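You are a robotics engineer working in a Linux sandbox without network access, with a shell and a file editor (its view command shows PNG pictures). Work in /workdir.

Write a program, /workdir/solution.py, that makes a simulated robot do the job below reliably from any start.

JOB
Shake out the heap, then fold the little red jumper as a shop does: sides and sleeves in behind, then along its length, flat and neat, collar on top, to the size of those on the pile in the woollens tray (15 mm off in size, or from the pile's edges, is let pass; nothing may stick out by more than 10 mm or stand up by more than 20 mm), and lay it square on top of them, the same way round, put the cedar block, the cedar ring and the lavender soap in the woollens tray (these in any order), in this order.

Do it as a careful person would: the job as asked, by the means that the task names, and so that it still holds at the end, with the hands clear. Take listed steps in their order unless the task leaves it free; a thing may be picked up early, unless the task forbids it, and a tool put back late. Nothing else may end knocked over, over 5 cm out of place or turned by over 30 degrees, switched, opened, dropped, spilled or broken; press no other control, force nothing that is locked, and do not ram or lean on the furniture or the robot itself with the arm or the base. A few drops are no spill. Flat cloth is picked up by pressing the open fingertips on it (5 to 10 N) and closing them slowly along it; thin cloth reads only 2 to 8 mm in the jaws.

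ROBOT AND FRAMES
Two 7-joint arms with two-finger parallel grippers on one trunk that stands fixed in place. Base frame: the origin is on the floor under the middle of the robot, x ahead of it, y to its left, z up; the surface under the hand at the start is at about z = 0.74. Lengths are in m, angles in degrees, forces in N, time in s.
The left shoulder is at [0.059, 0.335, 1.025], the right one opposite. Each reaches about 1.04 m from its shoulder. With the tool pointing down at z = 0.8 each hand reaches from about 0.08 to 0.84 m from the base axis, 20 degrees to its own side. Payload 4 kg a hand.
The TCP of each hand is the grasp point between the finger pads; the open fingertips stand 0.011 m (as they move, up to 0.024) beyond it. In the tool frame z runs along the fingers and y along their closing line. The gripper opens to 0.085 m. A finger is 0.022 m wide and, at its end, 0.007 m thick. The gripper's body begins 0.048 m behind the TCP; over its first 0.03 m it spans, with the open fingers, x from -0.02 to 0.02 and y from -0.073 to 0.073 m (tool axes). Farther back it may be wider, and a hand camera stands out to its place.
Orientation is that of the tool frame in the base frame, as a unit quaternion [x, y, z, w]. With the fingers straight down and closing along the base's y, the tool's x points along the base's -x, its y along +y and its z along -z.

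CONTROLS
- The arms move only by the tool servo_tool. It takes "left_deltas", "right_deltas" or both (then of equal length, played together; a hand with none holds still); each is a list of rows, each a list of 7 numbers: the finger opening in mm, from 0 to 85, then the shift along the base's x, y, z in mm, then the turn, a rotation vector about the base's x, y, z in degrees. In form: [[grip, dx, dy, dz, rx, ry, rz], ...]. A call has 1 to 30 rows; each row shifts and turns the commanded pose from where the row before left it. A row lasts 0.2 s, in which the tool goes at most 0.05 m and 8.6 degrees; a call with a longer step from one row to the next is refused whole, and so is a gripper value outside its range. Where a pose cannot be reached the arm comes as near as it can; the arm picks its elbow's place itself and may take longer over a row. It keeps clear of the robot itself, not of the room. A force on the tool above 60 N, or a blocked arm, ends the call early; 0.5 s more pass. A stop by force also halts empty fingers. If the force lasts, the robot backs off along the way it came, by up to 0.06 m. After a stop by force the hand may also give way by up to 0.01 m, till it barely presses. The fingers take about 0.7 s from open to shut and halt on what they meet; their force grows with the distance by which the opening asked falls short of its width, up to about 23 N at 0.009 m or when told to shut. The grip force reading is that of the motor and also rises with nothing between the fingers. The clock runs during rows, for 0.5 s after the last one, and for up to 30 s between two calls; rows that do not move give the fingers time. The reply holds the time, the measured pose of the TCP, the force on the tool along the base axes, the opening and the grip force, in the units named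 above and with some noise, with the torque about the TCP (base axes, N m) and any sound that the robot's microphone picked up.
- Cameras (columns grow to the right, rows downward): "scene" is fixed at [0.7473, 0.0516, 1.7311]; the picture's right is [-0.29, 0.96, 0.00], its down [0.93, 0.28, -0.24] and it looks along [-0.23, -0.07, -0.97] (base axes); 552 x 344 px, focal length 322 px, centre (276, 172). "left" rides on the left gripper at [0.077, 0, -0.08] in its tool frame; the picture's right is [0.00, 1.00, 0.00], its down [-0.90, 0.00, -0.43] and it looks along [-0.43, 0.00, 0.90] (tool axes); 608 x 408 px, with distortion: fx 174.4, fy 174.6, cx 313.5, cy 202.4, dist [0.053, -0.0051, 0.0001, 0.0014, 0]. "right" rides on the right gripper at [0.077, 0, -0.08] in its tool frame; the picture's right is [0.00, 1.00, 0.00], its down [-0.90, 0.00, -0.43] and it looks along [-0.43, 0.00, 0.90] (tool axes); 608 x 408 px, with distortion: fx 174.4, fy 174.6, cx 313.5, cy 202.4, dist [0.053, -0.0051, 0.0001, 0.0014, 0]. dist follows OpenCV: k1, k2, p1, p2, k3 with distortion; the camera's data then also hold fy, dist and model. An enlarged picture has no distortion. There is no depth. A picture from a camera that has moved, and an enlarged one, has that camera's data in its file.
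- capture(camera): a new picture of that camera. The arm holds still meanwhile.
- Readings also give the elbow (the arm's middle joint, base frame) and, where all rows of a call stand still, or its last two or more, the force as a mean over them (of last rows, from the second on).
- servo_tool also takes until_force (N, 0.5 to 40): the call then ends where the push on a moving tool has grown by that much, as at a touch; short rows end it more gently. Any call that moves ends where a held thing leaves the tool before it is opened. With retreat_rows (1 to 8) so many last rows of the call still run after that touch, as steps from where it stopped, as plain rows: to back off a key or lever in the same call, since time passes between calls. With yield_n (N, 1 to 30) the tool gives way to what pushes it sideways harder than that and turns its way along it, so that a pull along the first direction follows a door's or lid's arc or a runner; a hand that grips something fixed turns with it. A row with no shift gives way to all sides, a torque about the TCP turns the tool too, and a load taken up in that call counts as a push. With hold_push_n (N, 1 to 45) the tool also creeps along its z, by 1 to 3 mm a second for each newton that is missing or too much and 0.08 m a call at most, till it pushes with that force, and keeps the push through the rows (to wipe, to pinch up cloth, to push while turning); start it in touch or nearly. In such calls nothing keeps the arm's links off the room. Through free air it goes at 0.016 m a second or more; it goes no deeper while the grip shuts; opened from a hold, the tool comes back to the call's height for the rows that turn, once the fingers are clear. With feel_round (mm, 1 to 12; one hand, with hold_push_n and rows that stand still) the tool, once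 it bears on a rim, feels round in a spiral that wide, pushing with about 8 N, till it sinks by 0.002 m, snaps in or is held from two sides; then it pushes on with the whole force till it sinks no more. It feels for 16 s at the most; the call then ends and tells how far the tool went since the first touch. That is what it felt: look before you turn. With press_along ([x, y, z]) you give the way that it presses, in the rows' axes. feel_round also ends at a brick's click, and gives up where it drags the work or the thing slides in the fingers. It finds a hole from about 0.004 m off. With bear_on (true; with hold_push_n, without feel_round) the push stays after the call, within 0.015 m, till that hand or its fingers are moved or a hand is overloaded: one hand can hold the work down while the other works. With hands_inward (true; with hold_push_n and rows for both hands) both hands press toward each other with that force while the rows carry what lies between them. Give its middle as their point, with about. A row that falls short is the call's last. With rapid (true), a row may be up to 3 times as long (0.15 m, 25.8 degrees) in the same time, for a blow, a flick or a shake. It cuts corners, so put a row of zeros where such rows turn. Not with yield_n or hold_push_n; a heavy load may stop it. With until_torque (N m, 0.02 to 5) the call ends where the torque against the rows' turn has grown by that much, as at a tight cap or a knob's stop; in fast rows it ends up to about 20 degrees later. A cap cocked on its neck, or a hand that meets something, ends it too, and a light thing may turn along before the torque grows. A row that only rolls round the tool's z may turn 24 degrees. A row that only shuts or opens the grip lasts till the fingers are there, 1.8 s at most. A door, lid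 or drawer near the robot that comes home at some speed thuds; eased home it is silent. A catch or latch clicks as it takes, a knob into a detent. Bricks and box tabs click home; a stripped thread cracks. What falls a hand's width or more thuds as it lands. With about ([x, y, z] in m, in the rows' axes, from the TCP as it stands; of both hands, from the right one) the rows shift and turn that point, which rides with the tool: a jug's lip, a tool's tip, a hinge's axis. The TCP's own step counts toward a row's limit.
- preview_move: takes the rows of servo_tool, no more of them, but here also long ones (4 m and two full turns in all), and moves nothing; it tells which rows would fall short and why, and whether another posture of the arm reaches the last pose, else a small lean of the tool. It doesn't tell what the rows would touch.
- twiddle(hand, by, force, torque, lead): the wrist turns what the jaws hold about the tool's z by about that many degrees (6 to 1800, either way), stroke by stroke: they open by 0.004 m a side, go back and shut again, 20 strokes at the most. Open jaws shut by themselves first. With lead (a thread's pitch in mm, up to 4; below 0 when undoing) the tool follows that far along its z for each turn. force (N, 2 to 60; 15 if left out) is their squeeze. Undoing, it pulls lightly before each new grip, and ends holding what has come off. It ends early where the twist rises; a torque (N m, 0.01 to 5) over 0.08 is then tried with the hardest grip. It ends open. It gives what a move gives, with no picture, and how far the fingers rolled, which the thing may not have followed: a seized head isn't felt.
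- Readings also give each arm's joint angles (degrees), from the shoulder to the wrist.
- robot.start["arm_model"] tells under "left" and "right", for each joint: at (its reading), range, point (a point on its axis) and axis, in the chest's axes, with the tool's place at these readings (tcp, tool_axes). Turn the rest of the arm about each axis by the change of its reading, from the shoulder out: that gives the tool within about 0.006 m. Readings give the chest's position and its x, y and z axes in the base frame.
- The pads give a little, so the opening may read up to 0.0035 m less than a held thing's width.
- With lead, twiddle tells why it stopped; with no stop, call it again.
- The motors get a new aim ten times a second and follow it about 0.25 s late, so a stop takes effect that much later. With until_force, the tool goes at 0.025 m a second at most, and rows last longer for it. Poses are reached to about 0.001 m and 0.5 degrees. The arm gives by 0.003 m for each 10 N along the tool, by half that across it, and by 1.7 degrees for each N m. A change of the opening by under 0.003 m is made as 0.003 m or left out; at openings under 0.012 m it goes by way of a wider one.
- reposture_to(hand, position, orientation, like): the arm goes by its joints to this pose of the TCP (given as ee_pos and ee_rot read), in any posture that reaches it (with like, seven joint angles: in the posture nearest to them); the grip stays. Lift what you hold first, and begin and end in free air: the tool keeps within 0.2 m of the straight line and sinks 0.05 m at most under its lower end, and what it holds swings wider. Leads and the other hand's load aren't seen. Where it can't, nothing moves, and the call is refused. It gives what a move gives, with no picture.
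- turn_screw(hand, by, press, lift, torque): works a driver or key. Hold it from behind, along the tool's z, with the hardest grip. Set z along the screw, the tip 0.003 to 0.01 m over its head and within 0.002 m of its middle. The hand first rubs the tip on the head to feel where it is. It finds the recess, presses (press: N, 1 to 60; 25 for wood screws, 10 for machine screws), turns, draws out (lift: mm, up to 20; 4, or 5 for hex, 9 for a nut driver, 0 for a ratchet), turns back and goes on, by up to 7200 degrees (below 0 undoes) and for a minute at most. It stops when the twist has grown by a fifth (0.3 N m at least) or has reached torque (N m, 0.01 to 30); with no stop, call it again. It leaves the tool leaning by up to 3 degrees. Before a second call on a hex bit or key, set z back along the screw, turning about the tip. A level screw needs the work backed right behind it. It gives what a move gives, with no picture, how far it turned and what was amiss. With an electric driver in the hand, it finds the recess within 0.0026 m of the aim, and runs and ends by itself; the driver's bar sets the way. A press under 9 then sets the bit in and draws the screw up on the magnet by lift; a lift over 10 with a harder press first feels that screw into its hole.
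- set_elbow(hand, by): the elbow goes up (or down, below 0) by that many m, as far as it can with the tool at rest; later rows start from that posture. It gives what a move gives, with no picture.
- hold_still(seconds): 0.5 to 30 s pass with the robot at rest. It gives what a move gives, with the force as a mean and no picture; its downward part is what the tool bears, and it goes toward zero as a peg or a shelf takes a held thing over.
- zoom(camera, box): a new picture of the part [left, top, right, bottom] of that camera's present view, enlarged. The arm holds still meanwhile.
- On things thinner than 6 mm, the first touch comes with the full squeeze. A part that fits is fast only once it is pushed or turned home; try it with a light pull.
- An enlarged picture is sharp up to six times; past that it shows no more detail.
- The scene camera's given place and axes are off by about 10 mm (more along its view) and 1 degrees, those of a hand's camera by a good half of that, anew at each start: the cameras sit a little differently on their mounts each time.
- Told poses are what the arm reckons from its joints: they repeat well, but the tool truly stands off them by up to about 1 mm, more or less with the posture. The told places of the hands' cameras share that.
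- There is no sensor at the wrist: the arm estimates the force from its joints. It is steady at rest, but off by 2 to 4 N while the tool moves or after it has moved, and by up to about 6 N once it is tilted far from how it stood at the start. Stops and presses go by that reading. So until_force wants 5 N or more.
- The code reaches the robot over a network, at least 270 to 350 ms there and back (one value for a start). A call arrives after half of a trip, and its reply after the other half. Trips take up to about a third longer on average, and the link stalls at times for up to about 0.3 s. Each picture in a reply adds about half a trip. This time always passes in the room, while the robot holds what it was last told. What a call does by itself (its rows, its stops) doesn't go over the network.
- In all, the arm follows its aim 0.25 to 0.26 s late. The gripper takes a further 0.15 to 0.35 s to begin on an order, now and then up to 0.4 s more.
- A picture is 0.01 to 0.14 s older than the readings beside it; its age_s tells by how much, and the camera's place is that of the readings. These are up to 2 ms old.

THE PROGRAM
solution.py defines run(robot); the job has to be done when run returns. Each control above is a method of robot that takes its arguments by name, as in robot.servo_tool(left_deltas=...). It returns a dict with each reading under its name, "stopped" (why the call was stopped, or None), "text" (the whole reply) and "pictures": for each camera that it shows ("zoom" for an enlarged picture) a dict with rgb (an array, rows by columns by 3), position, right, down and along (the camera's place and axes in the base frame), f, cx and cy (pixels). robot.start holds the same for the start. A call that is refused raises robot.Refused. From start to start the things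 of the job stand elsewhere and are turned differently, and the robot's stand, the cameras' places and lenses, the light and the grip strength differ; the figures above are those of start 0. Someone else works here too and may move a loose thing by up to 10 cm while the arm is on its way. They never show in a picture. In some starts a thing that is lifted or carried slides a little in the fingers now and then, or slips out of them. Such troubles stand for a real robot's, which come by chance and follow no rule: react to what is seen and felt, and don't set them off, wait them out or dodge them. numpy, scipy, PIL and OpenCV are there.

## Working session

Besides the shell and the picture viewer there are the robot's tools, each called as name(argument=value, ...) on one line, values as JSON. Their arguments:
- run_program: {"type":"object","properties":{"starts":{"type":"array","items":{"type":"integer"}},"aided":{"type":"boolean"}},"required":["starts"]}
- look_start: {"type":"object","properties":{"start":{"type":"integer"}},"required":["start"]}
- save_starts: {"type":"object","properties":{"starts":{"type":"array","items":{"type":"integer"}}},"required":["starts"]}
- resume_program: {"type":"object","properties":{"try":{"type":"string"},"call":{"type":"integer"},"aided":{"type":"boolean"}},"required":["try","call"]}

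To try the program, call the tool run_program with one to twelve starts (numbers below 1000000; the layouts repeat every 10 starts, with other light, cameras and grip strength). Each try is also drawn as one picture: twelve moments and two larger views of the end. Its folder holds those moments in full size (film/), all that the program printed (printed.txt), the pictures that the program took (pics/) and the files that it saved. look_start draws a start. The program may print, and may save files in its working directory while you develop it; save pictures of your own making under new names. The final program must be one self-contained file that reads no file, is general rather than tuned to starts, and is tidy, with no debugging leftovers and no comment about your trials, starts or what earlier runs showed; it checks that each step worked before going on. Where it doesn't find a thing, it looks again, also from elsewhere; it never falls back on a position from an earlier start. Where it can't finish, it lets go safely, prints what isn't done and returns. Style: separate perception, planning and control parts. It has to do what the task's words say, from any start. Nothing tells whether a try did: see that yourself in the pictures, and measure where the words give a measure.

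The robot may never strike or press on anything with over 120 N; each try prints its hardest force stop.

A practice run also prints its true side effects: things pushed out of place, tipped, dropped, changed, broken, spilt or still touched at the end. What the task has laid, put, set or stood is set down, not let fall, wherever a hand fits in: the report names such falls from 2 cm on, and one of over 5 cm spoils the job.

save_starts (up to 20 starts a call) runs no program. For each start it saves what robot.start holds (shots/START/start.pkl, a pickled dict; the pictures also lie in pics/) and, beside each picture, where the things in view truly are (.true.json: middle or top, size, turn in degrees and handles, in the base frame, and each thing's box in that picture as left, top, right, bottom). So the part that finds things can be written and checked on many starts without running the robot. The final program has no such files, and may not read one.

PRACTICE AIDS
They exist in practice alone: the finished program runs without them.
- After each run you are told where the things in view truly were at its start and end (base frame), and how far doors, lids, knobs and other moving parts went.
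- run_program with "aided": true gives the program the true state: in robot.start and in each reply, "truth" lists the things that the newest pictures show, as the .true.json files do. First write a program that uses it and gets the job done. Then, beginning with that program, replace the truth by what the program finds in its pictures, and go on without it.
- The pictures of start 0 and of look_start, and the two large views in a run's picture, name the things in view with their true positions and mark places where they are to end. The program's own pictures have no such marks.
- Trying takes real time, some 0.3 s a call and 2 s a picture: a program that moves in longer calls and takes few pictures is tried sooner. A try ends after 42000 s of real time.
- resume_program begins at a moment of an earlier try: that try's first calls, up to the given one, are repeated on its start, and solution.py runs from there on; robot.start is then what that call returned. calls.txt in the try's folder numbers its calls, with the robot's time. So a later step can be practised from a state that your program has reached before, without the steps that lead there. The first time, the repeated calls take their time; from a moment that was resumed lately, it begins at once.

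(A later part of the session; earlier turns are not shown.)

```bash
cd /workdir/dev; cat sim/cloth.py; cat sim/jit.py
```

```text
"""Offline two-layer cloth model (explicit, penalty contacts with stick friction)."""
import numpy as np,cv2,copy
from scipy.spatial import Delaunay
from jit import *
flush_denormals()
TABLE=0.74; O=np.array([0.48,-0.3,TABLE])
PAR=dict(s=0.012,L=0.011,c2=100.,comp=0.5,h=0.0016,mu=0.6,mut=0.55,drag=2.5,taub=0.03,dt=3.2e-4,seam=0.3,kc=1.6e6)
def make_mesh(s):
    segs=[('o',[(0,0),(.1285,0)]),('s',[(.1285,0),(.131,.035),(.145,.10),(.15,.15),(.152,.206)]),('s',[(.152,.206),(.26,.162),(.335,.131),(.357,.12)]),('o',[(.357,.12),(.382,.165)]),
      ('s',[(.382,.165),(.36,.178),(.2,.283),(.128,.316),(.061,.352)]),('s',[(.061,.352),(.047,.369)]),('o',[(.047,.369),(.025,.359),(0,.356)])]
    B=[];sh=[]
    for k,(kind,p) in enumerate(segs):
        p=np.array(p,float); d=np.r_[0,np.cumsum(np.linalg.norm(np.diff(p,axis=0),axis=1))]; n=max(1,round(d[-1]/s)); t=np.linspace(0,d[-1],n+1)
        q=np.c_[np.interp(t,d,p[:,0]),np.interp(t,d,p[:,1])]; B+=list(q[:-1]); sh+=[kind=='s' or (i==0 and k>0) for i in range(n)]
    B.append(q[-1]); sh.append(False); B=np.array(B); sh=np.array(sh)
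    B=np.vstack([B,B[-2:0:-1]*[-1,1]]); sh=np.r_[sh,sh[-2:0:-1]]; poly=(B*1000).astype(np.float32)
    dist=lambda P:np.array([cv2.pointPolygonTest(poly,(float(x*1000),float(y*1000)),True) for x,y in P])/1000
    UV=[B[sh]]; side=[np.zeros(sh.sum())]; T=[]; n0=sh.sum(); rng=np.random.default_rng(1)
    for sd,ang in((1,0.26),(-1,0.79)):
        i,j=np.meshgrid(np.arange(-60,60),np.arange(-60,60)); G=np.c_[(i+j/2).ravel(),(j*.866).ravel()]*s; c,sn=np.cos(ang),np.sin(ang); G=G@np.array([[c,sn],[-sn,c]])
        G=G[(abs(G[:,0])<.4)&(G[:,1]>0)&(G[:,1]<.38)]; G=G[dist(G)>.5*s]; P=np.vstack([B,G])
        for _ in range(12):
            t=Delaunay(P).simplices; t=t[dist(P[t].mean(1))>.08*s]
            e=np.unique(np.sort(np.vstack([t[:,[0,1]],t[:,[1,2]],t[:,[2,0]]]),1),axis=0); d=P[e[:,0]]-P[e[:,1]]; l=np.linalg.norm(d,axis=1); f=(np.maximum(1.15*s-l,0)/l)[:,None]*d*.25
            if _<11: F=np.zeros_like(P); np.add.at(F,e[:,0],f); np.add.at(F,e[:,1],-f); F[:len(B)]=0; Q=P+F; ok=dist(Q)>.55*s; P[ok]=Q[ok]
        own=np.r_[~sh,np.ones(len(G),bool)]; m=np.zeros(len(P),int); m[~own]=np.arange(sh.sum()); m[own]=n0+np.arange(own.sum()); n0+=own.sum()
        UV.append(P[own]); side.append(np.full(own.sum(),sd)); T.append(m[t] if sd>0 else m[t][:,::-1])
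    return np.vstack(UV),np.concatenate(side),np.vstack(T),np.r_[np.ones(len(T[0])),-np.ones(len(T[1]))]
def pad(a,w=None,dt=np.float32):
    n=-(-len(a)//4)*4; o=al((n,w) if w else (n,),dt); 
    if w: o[:len(a),:a.shape[1]]=a
    else: o[:len(a)]=a
    return o
XYZ=(1,1,1,0)
class Cloth:
    def __init__(s,**kw):
        s.p=p=dict(PAR,**kw); s.uv,s.side,s.T,s.tside=make_mesh(p['s']); s.N=N=len(s.uv); T=s.T; uv=s.uv; dt=p['dt']; h=p['h']
        cr=lambda a,b:a[:,0]*b[:,1]-a[:,1]*b[:,0]
        s.A=A=abs(cr(uv[T[:,1]]-uv[T[:,0]],uv[T[:,2]]-uv[T[:,0]]))/2; a0=.866*p['s']**2; s.area=np.bincount(T.ravel(),np.repeat(A,3)/3); m=np.maximum(s.area/a0,.65)
        H={}
        for k,t in enumerate(T):
            for i in range(3): H.setdefault(tuple(sorted((t[i],t[i-1]))),[]).append((t[i-2],k))
        s.E=E=np.array(list(H)); L=np.linalg.norm(uv[E[:,0]]-uv[E[:,1]],axis=1); k=np.full(len(E),.866*p['c2']/a0); kc=k*p['comp']
        s.border=np.array([e for e,o in H.items() if len(o)==1 or s.tside[o[0][1]]!=s.tside[o[1][1]]])
        hs=[(*e,o[0][0],o[1][0],o[0][1],o[1][1]) for e,o in H.items() if len(o)==2]; hs=np.array(hs); same=s.tside[hs[:,4]]==s.tside[hs[:,5]]; sm=hs[~same]; hs=hs[same]
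        Bm=9.81*p['L']**3
        if p['seam']:
            sm=sm[sm[:,2]!=sm[:,3]]; E=np.vstack([E,sm[:,2:4]]); L=np.r_[L,np.hypot(np.linalg.norm(uv[sm[:,2]]-uv[sm[:,3]],axis=1),h)]; ks=np.full(len(sm),p['seam']*Bm/a0/a0*3); k=np.r_[k,ks]; kc=np.r_[kc,ks]
        x0,x1,x2,x3=(uv[hs[:,i]] for i in range(4)); cot=lambda a,b:(a*b).sum(1)/abs(cr(a,b)); e0=x1-x0
        c1,c2,c3,c4=cot(e0,x2-x0),cot(e0,x3-x0),cot(-e0,x2-x1),cot(-e0,x3-x1); Kc=np.c_[c3+c4,c1+c2,-c1-c3,-c2-c4]; w=Bm/(A[hs[:,4]]+A[hs[:,5]])/a0
        w=np.minimum(w,8*np.median(w*(Kc**2).sum(1))/(Kc**2).sum(1))
        n4=-(-N//4)*4; s.a=a={n:al((n4,4)) for n in('X','V','F','Y','YB','PIN','EXT','M')}; a['M'][:N,:3]=1/m[:,None]; I=lambda v:pad(v*16,dt=np.int32)
        K=Kernel(); d=K.gather('Y','I1')-K.gather('Y','I0'); P=K.load('P'); l=(d.dot(d)+1e-14).sqrt(); e=l-P[0]; f=d*(e*e.lt(0.,P[2],P[1])/l); K.scatter('F','I0',f); K.scatter('F','I1',-f)
        s.ke=K.build().bind(len(E),**a,I0=I(E[:,0]),I1=I(E[:,1]),P=pad(np.c_[L,k,kc],4))
        K=Kernel(); C=K.load('C'); P=K.load('P'); y0=K.gather('YB','I0'); c=sum(C[i]*(K.gather('YB',f'I{i}')-y0) for i in(1,2,3)); c=c*(P[0]*(1.-(c.dot(c)*P[1]).min(.8)).rcp())
        for i in range(4): K.scatter('F',f'I{i}',c*C[i])
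        s.kb=K.build().bind(len(hs),**a,C=pad(Kc,4),P=pad(np.c_[-w,.19/(e0**2).sum(1)],4),**{f'I{i}':I(hs[:,i]) for i in range(4)})
        def geom(K):
            x=[K.gather('X',f'I{i}') for i in range(4)]; e1=x[2]-x[1]; e2=x[3]-x[1]; q=x[0]-x[1]; n=e1.cross(e2); r=(n.dot(n)+1e-16).rsqrt(); n=n*r; m=q.cross(n)*r
            b1=-m.dot(e2); b2=m.dot(e1); b0=1.-b1-b2; return n,q.dot(n),b0,b1,b2
        def relv(K,b0,b1,b2): return K.gather('V','I0')-b0*K.gather('V','I1')-b1*K.gather('V','I2')-b2*K.gather('V','I3')
        def friction(K,n,pen,v,S,mu,kn,wt):
            vn=v.dot(n); fn=pen.lt(0.,0.,((pen*kn).min(4500.)-vn*250.).max(0.))*wt; S=S+v*dt; S=S-n*S.dot(n); kt=.4*kn; lim=fn*mu
            S=S*(lim*(S.dot(S)*(kt*kt)+1e-12).rsqrt()).min(1.); ft=S*(-kt)-(v-n*vn)*(60.*wt); ft=ft*(lim*(ft.dot(ft)+1e-12).rsqrt()).min(1.); return n*fn+ft,S
        K=Kernel(); n,d,b0,b1,b2=geom(K); mb=b0.min(b1).min(b2); wt=(mb*4.+.6).max(0.).min(1.); S=K.load('S'); sg=S[3]; sg=mb.lt(-.22,d.lt(0.,-1.,1.),sg); sg=(d*sg).lt(-2.2*h,-sg,sg)
        b0,b1,b2=(b.max(-.2).min(1.2) for b in(b0,b1,b2))
        f,S=friction(K,n*sg,h-d*sg,relv(K,b0,b1,b2),S*XYZ,p['mu'],p['kc']*.5,wt); K.store('S',S+sg*(0,0,0,1)); K.scatter('F','I0',f); f=-f
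        for i,b in enumerate((b0,b1,b2),1): K.scatter('F',f'I{i}',f*b)
        s.kc=K.build().bind(0,**a)
        K=Kernel(); n,d,b0,b1,b2=geom(K); mb=b0.min(b1).min(b2); v=relv(K,*(b.max(-.2).min(1.2) for b in(b0,b1,b2))); tr=v.dot(v).sqrt()*.012
        keep=(d.abs()-tr-(h+.0009)).max((-.27-mb)*(.8*p['s'])-tr); K.store('R',keep*(1,0,0,0)+d*(0,1,0,0)); s.kf=K.build().bind(0,**a)
        s.boxes=[]
        for _ in range(6):
            K=Kernel(); q=K.load('X')-K.par('B',0); ax=[K.par('B',i) for i in(1,2,3)]; loc=ax[0].dot(q)*(1,0,0,0)+ax[1].dot(q)*(0,1,0,0)+ax[2].dot(q)*(0,0,1,0); G=K.par('B',6)
            e=loc.abs()-K.par('B',4); mx=e[0].max(e[1]).max(e[2]); sgn=loc.lt(0.,-1.,1.); o=(e-mx.min(1e-6)+1e-6).max(0.)*sgn*XYZ; r=(o.dot(o)+1e-20).sqrt(); o=o/r; n=ax[0]*o[0]+ax[1]*o[1]+ax[2]*o[2]
            f,S=friction(K,n,G[1]-r-mx.min(0.),K.load('V')-K.par('B',5),K.load('S'),G[0],p['kc'],1.); K.store('S',S); K.store('F',K.load('F')+f)
            B=al((7,4,4)); s.boxes.append(K.build().bind(N,**a,B=B,S=al((n4,4))))
        K=Kernel(); M=K.load('M'); v=K.load('V'); P=K.load('PIN'); v=v*(1-p['drag']*dt)+(K.load('F')*M+K.load('EXT'))*dt; v=v*(3.*(v.dot(v)+1e-9).rsqrt()).min(1.); v=P[3].lt(.5,v,P*XYZ); x=K.load('X')+v*dt
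        K.store('V',v); K.store('X',x); K.store('Y',x+v*2.5e-4); K.store('YB',x+v*p['taub']); K.store('F',K.val(0.)); s.ki=K.build().bind(N,**a)
        s.near=near_kernel(); nt=-(-len(T)//16); s.Tb=al((nt,4,16)); s.Tb[:]=9; s.Tb.view(np.int32)[:,3]=np.arange(nt*16).reshape(nt,16); s.Q=al((N,4)); s.out=np.zeros(3000000,np.int32); s.inc=np.full(16,65536,np.int32)
        s.tab=np.array([s.Q.ctypes.data,s.Tb.ctypes.data,s.out.ctypes.data,nt*256,s.inc.ctypes.data]); s.T16=[np.ascontiguousarray(T[:,i]*16,np.int32) for i in range(3)]; s.R=al((400000,4)); s.C=np.full((nt*16,3),9,np.float32)
        s.box(0,O-[0,0,.1],np.eye(3),[2,2,.1],mu=p['mut'],r=h/2); s.active=[0]; s.floor=None; s.place([.685,-.4],180)
    def box(s,i,c,axes,half,v=(0,0,0),mu=.5,r=.003):
        B=s.boxes[i].keep['B']; B[:,:,:3]=np.array([np.asarray(c)-O,*axes,half,v,[mu,r,0]])[:,None]
    def pile(s,xy,ang):
        c,n=np.cos(np.radians(ang)),np.sin(np.radians(ang)); ax=np.array([[c,n,0],[-n,c,0],[0,0,1]]); s.box(1,[*xy,TABLE],ax,[.079,.079,.044],mu=s.p['mu'],r=.012+s.p['h']/2); s.active=sorted({*s.active,1}); s.floor=(np.array(xy),ax[:2,:2])
    def ground(s,xy): return TABLE+(.056 if s.floor is not None and abs(s.floor[1]@(xy[:2]-s.floor[0])).max()<.088 else 0)
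    @property
    def x(s): return s.a['X'][:s.N,:3]+O
    def setx(s,x):
        for n in('X','Y','YB'): s.a[n][:s.N,:3]=x-O
        for n in('V','F','PIN'): s.a[n][:]=0
        for b in s.boxes: b.keep['S'][:]=0
        s.a['EXT'][:]=0; s.a['EXT'][:s.N,2]=-9.81; s.keys=np.zeros(1,np.int32)-1; s.S=al((4,4))
    def place(s,xy,ang,front_up=False):
        c,n=np.cos(np.radians(ang)),np.sin(np.radians(ang)); u=s.uv*[(-1 if front_up else 1),1]; h=s.p['h']
        s.setx(np.c_[np.array(xy)+u@np.array([[-n,c],[c,n]]),TABLE+h+s.side*h/2*(1 if front_up else -1)])
    def rebuild(s):
        X=s.a['X']; T=s.T; s.C[:len(T)]=(X[T[:,0],:3]+X[T[:,1],:3]+X[T[:,2],:3])*(1/3); s.Tb[:,:3]=s.C.reshape(-1,16,3).transpose(0,2,1); s.Q[:]=X[:s.N]; s.Q[:,3]=(.95*s.p['s'])**2
        n=(s.near(s.tab.ctypes.data,s.N)-s.out.ctypes.data)//4; key=s.out[:n]; v=(key>>16)<<4; t=key&65535; I=[v]+[c[t] for c in s.T16]
        ok=np.flatnonzero((I[1]!=v)&(I[2]!=v)&(I[3]!=v)); ok=np.r_[ok,ok[-1:].repeat(-len(ok)%4)]; I=[i[ok] for i in I]; key=key[ok]; n=len(ok)
        s.kf.bind(n,R=s.R,**{f'I{i}':I[i] for i in range(4)})(); ok=np.flatnonzero(s.R[:n,0]<0); ok=ok[:len(ok)//4*4]; key=key[ok]
        S=al((len(ok)+4,4)); S[:len(ok),3]=np.where(s.R[ok,1]<0,-1,1); j=np.minimum(np.searchsorted(s.keys,key),len(s.keys)-1); hit=np.flatnonzero(s.keys[j]==key); S[hit]=s.S[j[hit]]
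        s.S=S; s.keys=key if len(key) else s.keys[:1]; s.kc.bind(len(ok),S=S,**{f'I{i}':I[i][ok] for i in range(4)})
    BATCH=.0125
    def batch(s):
        s.rebuild(); ks=[(k.f,k.tp,k.n) for k in [s.ke,s.kb,s.kc]+[s.boxes[i] for i in s.active]+[s.ki] if k.n]
        for _ in range(round(s.BATCH/s.p['dt'])):
            for f,t,n in ks: f(t,n)
    def speed(s): return float(np.percentile(np.linalg.norm(s.a['V'][:s.N],axis=1),99))
    def raster(s,P,shape,x=None):
        """P: (N,3) pixel x, pixel y, nearness (m).  Returns triangle ids (-1 none) and nearness."""
        t=P[s.T]; lo=np.floor(t[:,:,:2].min(1)).astype(int); n=int(min(40,np.ceil(np.percentile(np.ptp(t[:,:,:2],axis=1).max(1),99.8))+2)); g=np.mgrid[:n,:n].reshape(2,-1).astype(np.float32)
        a=(lo-t[:,0,:2]).astype(np.float32); px=a[:,:1]+g[1]; py=a[:,1:]+g[0]; e1=(t[:,1]-t[:,0]).astype(np.float32); e2=(t[:,2]-t[:,0]).astype(np.float32); det=(e1[:,0]*e2[:,1]-e1[:,1]*e2[:,0]+1e-9)[:,None]
        b1=(px*e2[:,1:2]-py*e2[:,:1])/det; b2=(py*e1[:,:1]-px*e1[:,1:2])/det; k,j=np.nonzero((b1>=-.01)&(b2>=-.01)&(b1+b2<=1.01))
        z=t[k,0,2]+b1[k,j]*e1[k,2]+b2[k,j]*e2[k,2]; c=lo[k,0]+g[1,j].astype(int); r=lo[k,1]+g[0,j].astype(int); ok=(c>=0)&(c<shape[1])&(r>=0)&(r<shape[0])
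        Z=np.full(shape[0]*shape[1],-1,np.int64); np.maximum.at(Z,(r*shape[1]+c)[ok],(((z[ok]+5)*1e5).astype(np.int64)<<16)+k[ok]); Z=Z.reshape(shape)
        return np.where(Z<0,-1,Z&65535),np.where(Z<0,np.nan,(Z>>16)/1e5-5)
    def colours(s,x):
        T=s.T; n=np.cross(x[T[:,1]]-x[T[:,0]],x[T[:,2]]-x[T[:,0]]); n/=np.linalg.norm(n,axis=1)[:,None]+1e-12; n*=np.sign(n[:,2:]); c=s.uv[T].mean(1); u=abs(c[:,0])
        col=np.where(s.tside[:,None]>0,[205,75,40],[190,95,50]).astype(float); col[(c[:,1]<.035)|(u>.35)|(np.hypot(u,(c[:,1]-.37)*np.where(s.tside>0,.9,2))<.06)]*=.78; col[(u>.135)&(c[:,1]>.206-(u-.152)*.45)&(c[:,1]>.11)&(u>.14+.012*(c[:,1]<.22))]*=[1,.75,1.5]
        return col*(.45+.55*np.clip(n@[.3,.35,.89],0,1))[:,None]
    def top(s,box=(.24,.76,-.72,-.1),res=.002,text='',x=None):
        x=s.x if x is None else x; shape=(int((box[1]-box[0])/res),int((box[3]-box[2])/res)); ids,z=s.raster(np.c_[(box[3]-x[:,1])/res,(box[1]-x[:,0])/res,x[:,2]],shape); s.z=z; s.ids=ids
        im=np.where(ids[...,None]<0,235,s.colours(x)[ids]); z0=np.nan_to_num(z,nan=TABLE).astype(np.float32); im*=np.clip(1-45*(cv2.dilate(z0,np.ones((3,3)))-z0-.6*res),.45,1)[...,None]*np.where(ids<0,1,.9+.25*np.clip((z0-np.nanmin(z))/.05,0,1))[...,None]
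        im=np.ascontiguousarray(np.clip(im,0,255).astype(np.uint8)[...,::-1])
        for X in np.arange(np.ceil(box[0]*10),box[1]*10)/10:
            for Y in np.arange(np.ceil(box[2]*10),box[3]*10)/10: cv2.drawMarker(im,(int((box[3]-Y)/res),int((box[1]-X)/res)),(0,200,0),0,5)
        if s.floor is not None: cv2.polylines(im,[np.array([[(box[3]-q[1])/res,(box[1]-q[0])/res] for q in s.floor[0]+np.array([[1,1],[1,-1],[-1,-1],[-1,1]])*.092@s.floor[1]],np.int32)],True,(255,80,0))
        cv2.putText(im,f'{text} z{1000*(x[:,2].max()-TABLE):.0f}',(3,shape[0]-5),0,.42,(200,0,0),1); return im
def tip_reach(w): return float(np.interp(w,[0,20,40,60,85],[.0237,.0237,.0221,.0186,.0105]))
class Hands:
    """Kinematic pinch: what lies under or is met by the closing fingers goes with them."""
    def __init__(s,c,poses):
        s.c=c; s.pose=dict(poses); s.w={h:85. for h in poses}; s.got={h:None for h in poses}; s.off={h:False for h in poses}; s.awake=0.; s.asleep=False; s.calm=0; s.prev={}
    def holds(s,h): return s.got[h] is not None and len(s.got[h]['i'])>0
    def row(s,goals,dur=.2):
        from scipy.spatial.transform import Rotation as Rot
        c=s.c; n=max(1,round(dur/c.BATCH)); start=dict(s.pose); x=c.x
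        near=[h for h in s.pose if s.got[h] is not None or min(np.linalg.norm(x-p,axis=1).min() for p in(start[h][0],goals.get(h,start[h])[0]))<.085]
        if s.calm>16 and not near:
            for h,g in goals.items(): s.pose[h]=g[:2]; s.w[h]=g[2]; s.off[h]=False
            return
        turn={h:(goals[h][1]*start[h][1].inv()).as_rotvec() for h in goals}; s.awake+=dur
        for b in range(1,n+1):
            x=c.x; c.active=[i for i in c.active if i<2]; PIN=c.a['PIN']; PIN[:]=0; c.a['EXT'][:c.N,2]=-9.81
            for k,h in enumerate(s.pose):
                w0=s.w[h]
                if h in goals:
                    s.pose[h]=(start[h][0]+(goals[h][0]-start[h][0])*b/n,Rot.from_rotvec(turn[h]*b/n)*start[h][1]); s.w[h]+=np.clip((goals[h][2]-w0)/(n-b+1),-130*c.BATCH,130*c.BATCH)
                if h not in near: s.off[h]=False; s.prev.pop(h,0); continue
                w=s.w[h]/1000; R=s.pose[h][1].as_matrix(); tip=s.pose[h][0]+R[:,2]*tip_reach(s.w[h]); fl=c.ground(tip); low=abs(R[2,:2])@[.011,.007+w/2]*.5
                tip[2]=max(tip[2],fl+c.p['h']+low); q=(x-tip)@R; g=s.got[h]; slab=(abs(q[:,0])<.0145)&(q[:,2]>-.03)&(q[:,2]<.012+2*low)
                if s.w[h]<w0-1e-3 and (g is not None or goals[h][3]):
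                    if g is None: g=s.got[h]=dict(i=np.zeros(0,int),q=np.zeros((0,3)),w=np.zeros(0),f=np.zeros((0,3)))
                    new=slab&(abs(q[:,1])<w/2+.011)&((abs(q[:,1])>w/2-.001)&(q[:,2]>-.014)|(w<.003)); new[g['i']]=False; i=np.flatnonzero(new); f=q[i].copy()
                    if w>=.003: f[:,1]=np.sign(f[:,1])*(np.clip(x[i,2]-fl,.0005,.006)+np.maximum(abs(f[:,1])-w/2-.002,0)*.5); f[:,2]=np.minimum(f[:,2],0)
                    for key,val in(('i',i),('q',q[i]),('w',np.full(len(i),max(w,1e-4))),('f',f)): g[key]=np.concatenate([g[key],val])
                    c.a['EXT'][:c.N,2][slab&(abs(q[:,1])<w/2)]=60
                if g is not None and s.w[h]>w0+1e-3 and w>.008: g=s.got[h]=None; s.off[h]=True
                if g is not None:
                    tg=tip+(g['f']+(g['q']-g['f'])*np.minimum(w/g['w'],1)[:,None])@R.T; tg[:,2]=np.maximum(tg[:,2],fl+c.p['h']/2); PIN[g['i'],:3]=(tg-x[g['i']])/c.BATCH; PIN[g['i'],3]=1; continue
                for j,sg in enumerate((1,-1)):
                    e=q-[0,sg*(w/2+.0035),0]; inside=(abs(e[:,0])<.0145)&(abs(e[:,1])<.008)
                    if s.off[h]:
                        if j==0 and not((abs(q[:,0])<.018)&(abs(q[:,1])<w/2+.014)&(q[:,2]<.005)&(q[:,2]>-.06)).any(): s.off[h]=False
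                        break
                    ft=tip+R[:,1]*sg*(w/2+.0035); layers=(np.hypot(*(x[:,:2]-ft[:2]).T)<.012)&(x[:,2]<ft[2]+.015); ft[2]=max(ft[2],fl+c.p['h']*(.6+c.area[layers].sum()/(np.pi*.012**2))+low)
                    v=(ft-s.prev.get((h,j),ft))/c.BATCH; v*=np.linalg.norm(v)<1; s.prev[h,j]=ft; c.box(2+2*k+j,ft-R[:,2]*.029,R.T,[.0105,.003,.025],v,.8,.004); c.active.append(2+2*k+j)
            c.batch(); s.calm=s.calm+1 if b%4 or c.speed()<.004 else 0
def sheet(ims,cols,out):
    ims=list(ims)
    while len(ims)%cols: ims.append(np.zeros_like(ims[0]))
    cv2.imwrite(out,np.vstack([np.hstack(ims[k:k+cols]) for k in range(0,len(ims),cols)]))
if __name__=='__main__':
    import time; t=time.time(); c=Cloth(); print(c.N,len(c.T),time.time()-t); t=time.time()
    for i in range(40): c.batch()
    print(time.time()-t,c.kc.n*4,c.speed(),c.x[:,2].min(),c.x[:,2].max()); t=time.time(); c.rebuild(); print(time.time()-t)
    cv2.imwrite('/tmp/a.png',c.top((.25,.75,-.85,.05),.001))
"""Tiny AVX-512 kernel compiler: every value is 4 elements x (x,y,z,w)."""
import ctypes,mmap,struct,numpy as np
RAX,RCX,RDX,RSI,RDI,R8,R9,R10=0,1,2,6,7,8,9,10
def evex(op,mp,pp,reg,vvvv,rm,L=2,k=0,imm=None):
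    if isinstance(rm,int): X=rm>>4&1; B=rm>>3&1; tail=bytes([0xC0|(reg&7)<<3|rm&7])
    else:
        base,idx,disp=rm; i=4 if idx is None else idx; X=i>>3&1; B=base>>3&1
        tail=bytes([0x84|(reg&7)<<3,(i&7)<<3|base&7])+struct.pack('<i',disp)
    p0=(~reg>>3&1)<<7|(1-X)<<6|(1-B)<<5|(~reg>>4&1)<<4|mp
    p1=(~vvvv&15)<<3|4|pp; p2=L<<5|(~vvvv>>4&1)<<3|k
    return bytes([0x62,p0,p1,p2,op])+tail+(b'' if imm is None else bytes([imm]))
def ptr(reg,slot): return bytes([0x48|(reg>>3)<<2,0x8B,0x87|(reg&7)<<3])+struct.pack('<i',8*slot)
def idx32(j): return bytes([0x45,0x8B,0x8C,0x10])+struct.pack('<i',4*j)   # mov r9d,[r8+rdx+4j]
def al(shape,dt=np.float32):
    n=int(np.prod(shape))*np.dtype(dt).itemsize; b=np.zeros(n+64,np.uint8); o=-b.ctypes.data%64
    return b[o:o+n].view(dt).reshape(shape)
def func(code,*args):
    buf=mmap.mmap(-1,len(code)+4096,prot=7); buf.write(code)
    f=ctypes.CFUNCTYPE(ctypes.c_int64,*[ctypes.c_int64]*2)(ctypes.addressof(ctypes.c_char.from_buffer(buf))); f.buf=buf; return f
class Val:
    def __init__(s,K,op,ins,arg=None): s.K=K; s.op=op; s.ins=[K.val(i) for i in ins]; s.arg=arg; K.ops.append(s)
    def _b(op,rev=False): return lambda s,o:Val(s.K,'bin',[o,s] if rev else [s,o],op)
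    __add__=__radd__=_b(0x58); __mul__=__rmul__=_b(0x59); __sub__=_b(0x5C); __rsub__=_b(0x5C,1); __truediv__=_b(0x5E); __rtruediv__=_b(0x5E,1); min=_b(0x5D); max=_b(0x5F)
    def __neg__(s): return s*-1.0
    def abs(s): return s.max(-s)
    def sqrt(s): return Val(s.K,'un',[s],(0x51,1,0))
    def rsqrt(s): return Val(s.K,'un',[s],(0x4E,2,1))
    def rcp(s): return Val(s.K,'un',[s],(0x4C,2,1))
    def sw(s,p): return Val(s.K,'perm',[s],sum('xyzw'.index(c)<<2*i for i,c in enumerate(p)))
    def __getitem__(s,i): return s.sw('xyzw'[i]*4)
    def dot(s,o): m=s*o; m=m+m.sw('yxwz'); return m+m.sw('zwxy')
    def cross(s,o): return (s*o.sw('yzxw')-s.sw('yzxw')*o).sw('yzxw')
    def lt(s,o,a,b): return Val(s.K,'sel',[s,o,a,b])      # a where s<o else b
class Kernel:
    def __init__(s): s.ops=[]; s.names=['_c']; s.consts=[]; s.cv=al((64,16))
    def slot(s,n):
        if n not in s.names: s.names.append(n)
        return s.names.index(n)
    def val(s,v):
        if isinstance(v,Val): return v
        key=tuple(np.broadcast_to(np.float32(v),4).tolist())
        if key not in s.consts: s.cv[len(s.consts)]=key*4; s.consts.append(key)
        return Val(s,'const',[],(0,s.consts.index(key)))
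    def par(s,name,i): return Val(s,'const',[],(s.slot(name),i))
    def load(s,n): return Val(s,'load',[],s.slot(n))
    def store(s,n,v): Val(s,'store',[v],s.slot(n))
    def gather(s,n,i): return Val(s,'gather',[],(s.slot(n),s.slot(i)))
    def scatter(s,n,i,v): Val(s,'scatter',[v],(s.slot(n),s.slot(i)))
    def build(s):
        last={}
        for t,o in enumerate(s.ops):
            for i in o.ins: last[id(i)]=t
        free=list(range(31)); T=31; b=b''
        for t,o in enumerate(s.ops):
            r=[i.r for i in o.ins]
            for i in {id(i):i for i in o.ins}.values():
                if last[id(i)]==t: free.append(i.r)
            if o.op not in('store','scatter'): o.r=d=free.pop(0)
            if o.op=='bin': b+=evex(o.arg,1,0,d,r[0],r[1])
            elif o.op=='un': b+=evex(*o.arg,d,0,r[0])
            elif o.op=='perm': b+=evex(4,3,1,d,0,r[0],imm=o.arg)
            elif o.op=='sel': b+=evex(0xC2,1,0,1,r[0],r[1],imm=1)+evex(0x65,2,1,d,r[3],r[2],k=1)
            elif o.op=='const': b+=ptr(RAX,o.arg[0])+evex(0x10,1,0,d,0,(RAX,None,64*o.arg[1]))
            elif o.op=='load': b+=ptr(RAX,o.arg)+evex(0x10,1,0,d,0,(RAX,RCX,0))
            elif o.op=='store': b+=ptr(RAX,o.arg)+evex(0x11,1,0,r[0],0,(RAX,RCX,0))
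            elif o.op=='gather':
                b+=ptr(RAX,o.arg[0])+ptr(R8,o.arg[1])+idx32(0)+evex(0x10,1,0,d,0,(RAX,R9,0),L=0)
                for j in(1,2,3): b+=idx32(j)+evex(0x18,3,1,d,d,(RAX,R9,0),imm=j)
            elif o.op=='scatter':
                b+=ptr(RAX,o.arg[0])+ptr(R8,o.arg[1])
                for j in range(4):
                    b+=idx32(j)+(evex(0x19,3,1,r[0],0,T,imm=j) if j else b'')+evex(0x58,1,0,T,T if j else r[0],(RAX,R9,0),L=0)+evex(0x11,1,0,T,0,(RAX,R9,0),L=0)
            if o.op not in('store','scatter') and id(o) not in last: free.append(d)
        b+=b'\x48\x83\xc1\x40\x48\x83\xc2\x10\x48\xff\xce'
        code=b'\x31\xc9\x31\xd2'+b+b'\x0f\x85'+struct.pack('<i',-len(b)-6)+b'\xc5\xf8\x77\xc3'
        s.f=func(code); s.table=np.zeros(len(s.names),np.int64); s.table[0]=s.cv.ctypes.data; s.tp=s.table.ctypes.data; s.keep={}; return s
    def bind(s,n=None,**a):
        for k,v in a.items():
            if k in s.names: s.table[s.names.index(k)]=v.ctypes.data; s.keep[k]=v
        if n is not None: s.n=(n+3)//4
        return s
    def __call__(s):
        if s.n: s.f(s.tp,s.n)
def near_kernel():
    """table: 0 verts(n,4: xyz,r2) 1 tris blocks(m/16,4,16: x,y,z,id) 2 out 3 m/16 bytes 4 incr(16 x int) ; returns bytes written/4"""
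    b=ptr(R8,0)+ptr(R9,1)+ptr(R10,2)+ptr(RDX,3)+ptr(RAX,4)+evex(0x10,1,0,8,0,(RAX,None,0))+evex(0x57,1,0,9,9,9)
    o=b''.join(evex(0x18,2,1,i,0,(R8,None,4*i)) for i in range(4))+b'\x31\xc9'
    i=b''
    for j in range(3): i+=evex(0x5C,1,0,4+j,j,(R9,RCX,64*j))+evex(0x59,1,0,4+j,4+j,4+j)
    i+=evex(0x58,1,0,4,4,5)+evex(0x58,1,0,4,4,6)+evex(0xC2,1,0,1,4,3,imm=1)
    i+=evex(0xFE,1,1,5,9,(R9,RCX,192))+evex(0x8B,2,1,5,0,6,k=1)+evex(0x11,1,0,6,0,(R10,None,0))
    i+=b'\xc5\xf8\x93\xc1'+b'\xf3\x0f\xb8\xc0'+b'\x4d\x8d\x14\x82'   # kmovw eax,k1; popcnt; lea r10,[r10+rax*4]
    i+=b'\x48\x81\xc1\x00\x01\x00\x00\x48\x39\xd1'; i+=b'\x0f\x82'+struct.pack('<i',-len(i)-6)
    o+=i+evex(0xFE,1,1,9,9,8)+b'\x49\x83\xc0\x10\x48\xff\xce'; o+=b'\x0f\x85'+struct.pack('<i',-len(o)-6)
    return func(b+o+b'\x4c\x89\xd0\xc5\xf8\x77\xc3')
def flush_denormals():
    func(b'\x68\xc0\x9f\x00\x00\x0f\xae\x14\x24\x58\xc3')(0,0)
if __name__=='__main__':
    K=Kernel(); a=K.gather('X','I'); b=K.load('B'); c=a.cross(b)+a.dot(b).sqrt(); K.scatter('F','I',a.lt(0.5,c,-c)); K.build()
    X=al((8,4)); X[:,:3]=np.random.rand(8,3); B=al((8,4)); B[:,:3]=np.random.rand(8,3); F=al((8,4)); I=np.array([1,1,3,7,0,2,2,5],np.int32)
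    K.bind(8,X=X,B=B,F=F,I=I*16)(); G=np.zeros((8,3)); a=X[I,:3]; c=np.cross(a,B[:,:3])+np.sqrt((a*B[:,:3]).sum(1))[:,None]; np.add.at(G,I,np.where(a<.5,c,-c)); print(abs(G-F[:,:3]).max())
    f=near_kernel(); import time
    V=al((2256,4)); V[:,:3]=np.random.rand(2256,3); V[:,3]=.1**2; C=np.random.rand(4512,3).astype(np.float32); Tb=al((282,4,16)); Tb[:,:3]=C.reshape(282,16,3).transpose(0,2,1); Tb.view(np.int32)[:,3]=np.arange(4512).reshape(282,16)
    out=np.zeros(1000000,np.int32); inc=np.full(16,65536,np.int32); tab=np.array([V.ctypes.data,Tb.ctypes.data,out.ctypes.data,282*256,inc.ctypes.data])
    t=time.time(); n=(f(tab.ctypes.data,2256)-out.ctypes.data)//4; print(time.time()-t,n)
    v,tt=np.nonzero(((V[:,None,:3]-C)**2).sum(-1)<V[0,3]); print(len(v),(out[:n]==v*65536+tt).all())
```

```bash
cd /workdir/dev; cat src/00_head.py src/10_camera.py src/20_cloth.py
```

```text
"""Shake out a jumper, fold it, lay it on the pile and put the small things in the tray.

Parts: geometry, perception (pictures in, measures out), planning (measures in,
hand paths out), control (hand paths to the robot) and the job that ties them up.
Lengths are in metres, angles in degrees and finger openings in millimetres.
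"""
from dataclasses import dataclass, replace

import cv2
import numpy as np
from scipy import ndimage
from scipy.optimize import least_squares
from scipy.spatial.transform import Rotation

HANDS = ("left", "right")
OTHER = {"left": "right", "right": "left"}
SIDE = {"left": 1, "right": -1}
SHOULDER = {"left": np.array([0.059, 0.335, 1.025]), "right": np.array([0.059, -0.335, 1.025])}
TABLE = 0.74
UP = np.array([0.0, 0.0, 1.0])


class Setback(Exception):
    """A step did not come out as it should."""


# ---------------------------------------------------------------- geometry

def norm(v):
    return float(np.linalg.norm(v))


def unit(v):
    return np.asarray(v, float) / (norm(v) + 1e-12)


def azimuth(v):
    return float(np.degrees(np.arctan2(v[1], v[0])))


def heading(angle):
    return np.array([np.cos(np.radians(angle)), np.sin(np.radians(angle))])


def wrap(angle, period=360):
    return (angle + period / 2) % period - period / 2


def above(xy, height):
    return np.array([xy[0], xy[1], TABLE + height])


@dataclass
class Frame:
    """A frame on the table: v runs along the azimuth `angle`, u to the left of that."""
    origin: np.ndarray
    angle: float

    @property
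    def axes(self):
        return np.array([heading(self.angle + 90), heading(self.angle)])

    def world(self, uv):
        return self.origin + np.asarray(uv, float) @ self.axes

    def local(self, xy):
        return (np.asarray(xy, float)[..., :2] - self.origin) @ self.axes.T


# -------------------------------------------------------------- perception

class View:
    """A picture with its camera; `mount` (turn, shift) corrects the camera's told place."""

    def __init__(self, picture, mount=np.zeros(6)):
        self.picture = picture
        self.rgb = picture["rgb"]
        told = np.array([picture["right"], picture["down"], picture["along"]]).T
        self.axes = told @ Rotation.from_rotvec(mount[:3]).as_matrix()
        self.position = picture["position"] + told @ mount[3:]
        self.focal = np.array([picture["f"], picture.get("fy", picture["f"])])
        self.centre = np.array([picture["cx"], picture["cy"]]) - 0.5
        self.dist = np.array(picture.get("dist", np.zeros(5)), float)

    def project(self, points):
        p = (np.atleast_2d(points) - self.position) @ self.axes
        x, y = (p[:, :2] / np.maximum(p[:, 2:], 1e-3)).T
        k1, k2, p1, p2, k3 = self.dist
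        r2 = np.minimum(x * x + y * y, 6.0)
        gain = 1 + r2 * (k1 + r2 * (k2 + r2 * k3))
        bent = np.c_[x * gain + 2 * p1 * x * y + p2 * (r2 + 2 * x * x),
                     y * gain + 2 * p2 * x * y + p1 * (r2 + 2 * y * y)]
        return bent * self.focal + self.centre

    def rays(self, pixels):
        flat = ((np.asarray(pixels, float) - self.centre) / self.focal).reshape(-1, 1, 2)
        xy = cv2.undistortPoints(flat, np.eye(3), self.dist).reshape(-1, 2)
        return np.c_[xy, np.ones(len(xy))] @ self.axes.T

    def on_plane(self, pixels, height):
        rays = self.rays(pixels)
        along = (TABLE + height - self.position[2]) / np.minimum(rays[:, 2:], -1e-3)
        return (self.position + rays * along)[:, :2]

    def box(self, points):
        """The part of the picture that holds these points."""
        pixels = self.project(points)
        size = np.array(self.rgb.shape[1::-1])
        low = np.clip(pixels.min(0), 0, size - 20)
        high = np.clip(pixels.max(0), low + 20, size)
        return [int(v) for v in (*low, *high)]


class Plan:
    """A view redrawn as seen from straight above: rows run along v, columns along u."""

    def __init__(self, view, frame, u_range, v_range, height, step=0.001):
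        self.view, self.frame, self.step, self.height = view, frame, step, height
        self.corner = np.array([u_range[0], v_range[0]])
        grid = np.stack(np.meshgrid(np.arange(*u_range, step), np.arange(*v_range, step)), -1)
        xy = frame.world(grid.reshape(-1, 2))
        pixels = view.project(np.c_[xy, np.full(len(xy), TABLE + height)])
        pixels = pixels.reshape(grid.shape).astype(np.float32)
        self.uv = grid
        self.rgb = cv2.remap(view.rgb.astype(np.float32), pixels, None, cv2.INTER_LINEAR)
        self.seen = np.all((pixels >= 0) & (pixels <= np.array(view.rgb.shape[1::-1]) - 1), axis=-1)

    def world(self, cells):
        """Table points of cells given as (column, row)."""
        return self.frame.world(self.corner + np.asarray(cells, float) * self.step)

    def points(self, mask):
        return self.frame.world(self.uv[mask])

    def sample(self, layer, xy):
        cells = (self.frame.local(xy) - self.corner) / self.step
        return ndimage.map_coordinates(layer.astype(np.float32), [cells[..., 1], cells[..., 0]], order=1)


BASE = Frame(np.zeros(2), 0.0)


def disc(radius):
    return cv2.getStructuringElement(cv2.MORPH_ELLIPSE, (2 * int(radius) + 1,) * 2)


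def opened(mask, radius):
    return cv2.morphologyEx(mask.astype(np.uint8), cv2.MORPH_OPEN, disc(radius)) > 0


def closed(mask, radius):
    return cv2.morphologyEx(mask.astype(np.uint8), cv2.MORPH_CLOSE, disc(radius)) > 0


def grown(mask, radius):
    return cv2.dilate(mask.astype(np.uint8), disc(radius)) > 0


def largest(mask):
    count, labels, stats, _ = cv2.connectedComponentsWithStats(mask.astype(np.uint8))
    return labels == 1 + np.argmax(stats[1:, cv2.CC_STAT_AREA]) if count > 1 else mask


def red_mask(rgb):
    """The red jumper: a strictly red core, with the blurred rim that lies round it."""
    r, g, b = cv2.split(cv2.GaussianBlur(rgb.astype(np.float32), (0, 0), 0.8))
    core = largest(opened(closed((g < 0.56 * r) & (b < 0.5 * r) & (r > 22), 2), 1))
    return core | (grown(core, 2) & (g < 0.66 * r) & (r > 22))



# The jumper lying flat, in a frame at the middle of its hem with v toward the collar.
HEM_WIDTH = 0.257
HALF_BODY = np.array([[0.1285, 0], [0.131, 0.035], [0.149, 0.12], [0.152, 0.206], [0.128, 0.316],
                      [0.061, 0.352], [0.047, 0.369], [0, 0.356]])
ARMPIT, NECK_BASE, COLLAR_TIP, COLLAR_TOP = HALF_BODY[[3, 5, 6, 7]]
FRONT_SEAM, BACK_SEAM = 0.056, 0.016     # how far the collar's seams dip below the base of the neck


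class Cloth:
    """The jumper's outline as seen from above."""

    def __init__(self, view, u_range=(-1.15, 0.05), v_range=(0.15, 0.95), height=0.004, step=0.0015):
        self.view = view
        self.plan = Plan(view, BASE, u_range, v_range, height, step)
        red, _ = tints(self.plan)
        self.mask = largest(opened(closed(self.plan.seen & (red > 0.42) & (self.plan.rgb[..., 0] > 16), 2), 1))
        self.points = self.plan.points(self.mask)
        self.area = len(self.points) * step ** 2

    def covers(self, xy):
        return self.plan.sample(self.mask, xy) > 0.5

    def outline(self):
        lines = cv2.findContours(self.mask.astype(np.uint8), cv2.RETR_EXTERNAL, cv2.CHAIN_APPROX_NONE)[0]
        return self.plan.world(max(lines, key=len)[:, 0])

    def edge(self, start, direction, reach):
        """How far from `start` the cloth ends toward an azimuth (`reach` if it doesn't)."""
        steps = np.arange(0, reach, 0.001)
        bare = ~self.covers(start + steps[:, None] * heading(direction))
        return steps[np.argmax(bare)] if bare.any() else reach

    def side(self, frame, side, places):
        """How far from the frame's v axis the cloth ends on one side, at each of these places along it."""
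        return np.array([self.edge(frame.world([0, v]), frame.angle + 90 * side, 0.3) for v in places])

    def ends(self, frame, start, places):
        """Where along v the cloth ends behind and ahead of `start`, at each of these places across."""
        return np.array([[start + way * self.edge(frame.world([u, start]), frame.angle + 90 - 90 * way, 0.35)
                          for u in places] for way in (-1, 1)])

    def thickest(self):
        depth = cv2.distanceTransform(self.mask.astype(np.uint8), cv2.DIST_L2, 3)
        return self.plan.points(depth > 0.8 * depth.max()).mean(0)

    def corners(self, leg=0.022):
        """The outline's outward corners, each with the direction in which it points."""
        line = self.outline()
        count = int(leg / self.plan.step)
        a, b = np.roll(line, count, 0) - line, np.roll(line, -count, 0) - line
        a, b = (side / (np.linalg.norm(side, axis=1, keepdims=True) + 1e-9) for side in (a, b))
        sharpness = np.sum(a * b, axis=1)
        peaks = (sharpness > -0.62) & (sharpness == ndimage.maximum_filter1d(sharpness, count, mode="wrap"))
        found = [(line[i], -unit(a[i] + b[i])) for i in np.flatnonzero(peaks)]
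        return [(xy, out) for xy, out in found if not self.covers((xy + 0.008 * out)[None])[0]]


@dataclass
class End:
    """The end of a strand of cloth: where to pinch it, the azimuth it points to and its width there."""
    xy: np.ndarray
    angle: float
    width: float


def strand_end(points, direction):
    """The end that lies farthest in a direction."""
    tip = points[np.argmax(points @ direction)]
    points = points[np.linalg.norm(points - tip, axis=1) < 0.11]
    close = np.linalg.norm(points - tip, axis=1) < 0.065
    for _ in range(3):
        behind = (points[close] @ direction).max() - points @ direction
        end, stem = points[close & (behind < 0.035)], points[(behind > 0.04) & (behind < 0.075)]
        if len(stem):
            direction = unit(direction + unit(end.mean(0) - stem.mean(0)))
    frame = Frame(end.mean(0), azimuth(direction))
    uv = frame.local(end)
    return End(frame.world([0, np.percentile(uv[:, 1], 95) - 0.018]), frame.angle, np.ptp(uv[:, 0]))


def find_hem(cloth, collarward):
    """The frame of the jumper by its hem, and the hem's width; None if no hem shows."""
    best, corners = None, cloth.corners()
    for a, a_out in corners:
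        for b, b_out in corners:
            width, frame = norm(a - b), Frame((a + b) / 2, azimuth(a - b) - 90)
            if not 0.2 < width < 0.285 or abs(wrap(frame.angle - collarward)) > 45:
                continue
            across = np.linspace(-0.42, 0.42, 25) * width
            inside = np.mean([cloth.covers(frame.world(np.c_[across, 0 * across + v])) for v in (0.02, 0.04, 0.08)])
            outside = np.mean(cloth.covers(frame.world(np.c_[across, 0 * across - 0.015])))
            square = (a_out @ heading(frame.angle + 135) + b_out @ heading(frame.angle - 135)) / 2
            score = inside - outside + square - 8 * abs(width - HEM_WIDTH)
            if score > (best[0] if best else 1.25):
                best = score, frame, width
    return best and best[1:]


def fit_body(cloth, frame):
    """The frame set true by the body's sides, and how far the outline falls short of a flat body's."""
    places = np.linspace(0.03, 0.18, 16)
    for _ in range(2):
        left, right = (cloth.side(frame, side, places) for side in (1, -1))
        slope, shift = np.polyfit(places, (left - right) / 2, 1)
        frame = Frame(frame.world([shift, 0]), frame.angle + np.degrees(np.arctan(slope)))
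    frame = Frame(frame.world([0, np.median(cloth.ends(frame, 0.1, np.linspace(-0.09, 0.09, 7))[0])]), frame.angle)
    narrow = np.abs(2 * np.interp(places, *HALF_BODY[:4, ::-1].T) - left - right).max()
    short = COLLAR_TOP[1] - cloth.ends(frame, 0.2, [-0.025, 0, 0.025])[1].min()
    return frame, max(narrow, short)


def fit_strip(cloth, frame, half_width, length):
    """The frame of the strip that the jumper fills best once its sides are folded in."""
    places = np.linspace(0.015, length, 24)
    edges = np.array([cloth.side(frame, side, places) for side in (1, -1)])

    def misfit(x):
        out = edges - np.outer([1, -1], x[0] + x[1] * places) - half_width
        return np.r_[np.where(out > 0, 0.003 * np.log1p(np.abs(out) / 0.003), out).ravel(), x[0], 0.1 * x[1]]

    shift, slope = least_squares(misfit, [0.0, 0.0], x_scale=[0.01, 0.05]).x
    frame = Frame(frame.world([shift, 0]), frame.angle + np.degrees(np.arctan(slope)))
    return Frame(frame.world([0, np.median(cloth.ends(frame, 0.1, np.linspace(-0.06, 0.06, 7))[0])]), frame.angle)


def seam_scores(view, frame):
    """How clearly the front's and the back's collar seam show."""
    plan = Plan(view, frame, (-0.09, 0.09), (0.24, 0.39), 0.005)
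    light = np.log(plan.rgb[..., 0] + 4)
    lines = np.clip(cv2.GaussianBlur(light, (0, 0), 4) - cv2.GaussianBlur(light, (0, 0), 1.3), -0.1, 0.1)
    turns = np.radians(np.linspace(-48, 48, 41))
    scores = []
    for dip in (FRONT_SEAM, BACK_SEAM):
        seam = np.c_[NECK_BASE[0] * np.sin(turns), NECK_BASE[1] - dip * np.cos(turns)]
        scores.append(max(np.percentile(plan.sample(lines, frame.world(seam + [u, v])), 30)
                          for u in np.arange(-0.016, 0.017, 0.002) for v in np.arange(-0.018, 0.01, 0.001)))
    return scores


def find_cuff(cloth, frame, side):
    """The far end of the sleeve on one side of the flat body, and how far from its armpit that lies."""
    uv = frame.local(cloth.points) * [side, 1]
    body = np.interp(uv[:, 1], *HALF_BODY[:7, ::-1].T)
    outside = uv[:, 0] > np.maximum(body + 0.008, 0.075)
    if outside.sum() < 100:
        return None, 0.0
    sleeve, armpit = cloth.points[outside], frame.world(ARMPIT * [side, 1])
    end = strand_end(sleeve, unit(sleeve[np.argmax(np.linalg.norm(sleeve - armpit, axis=1))] - armpit))
    return end, norm(end.xy - armpit)
```

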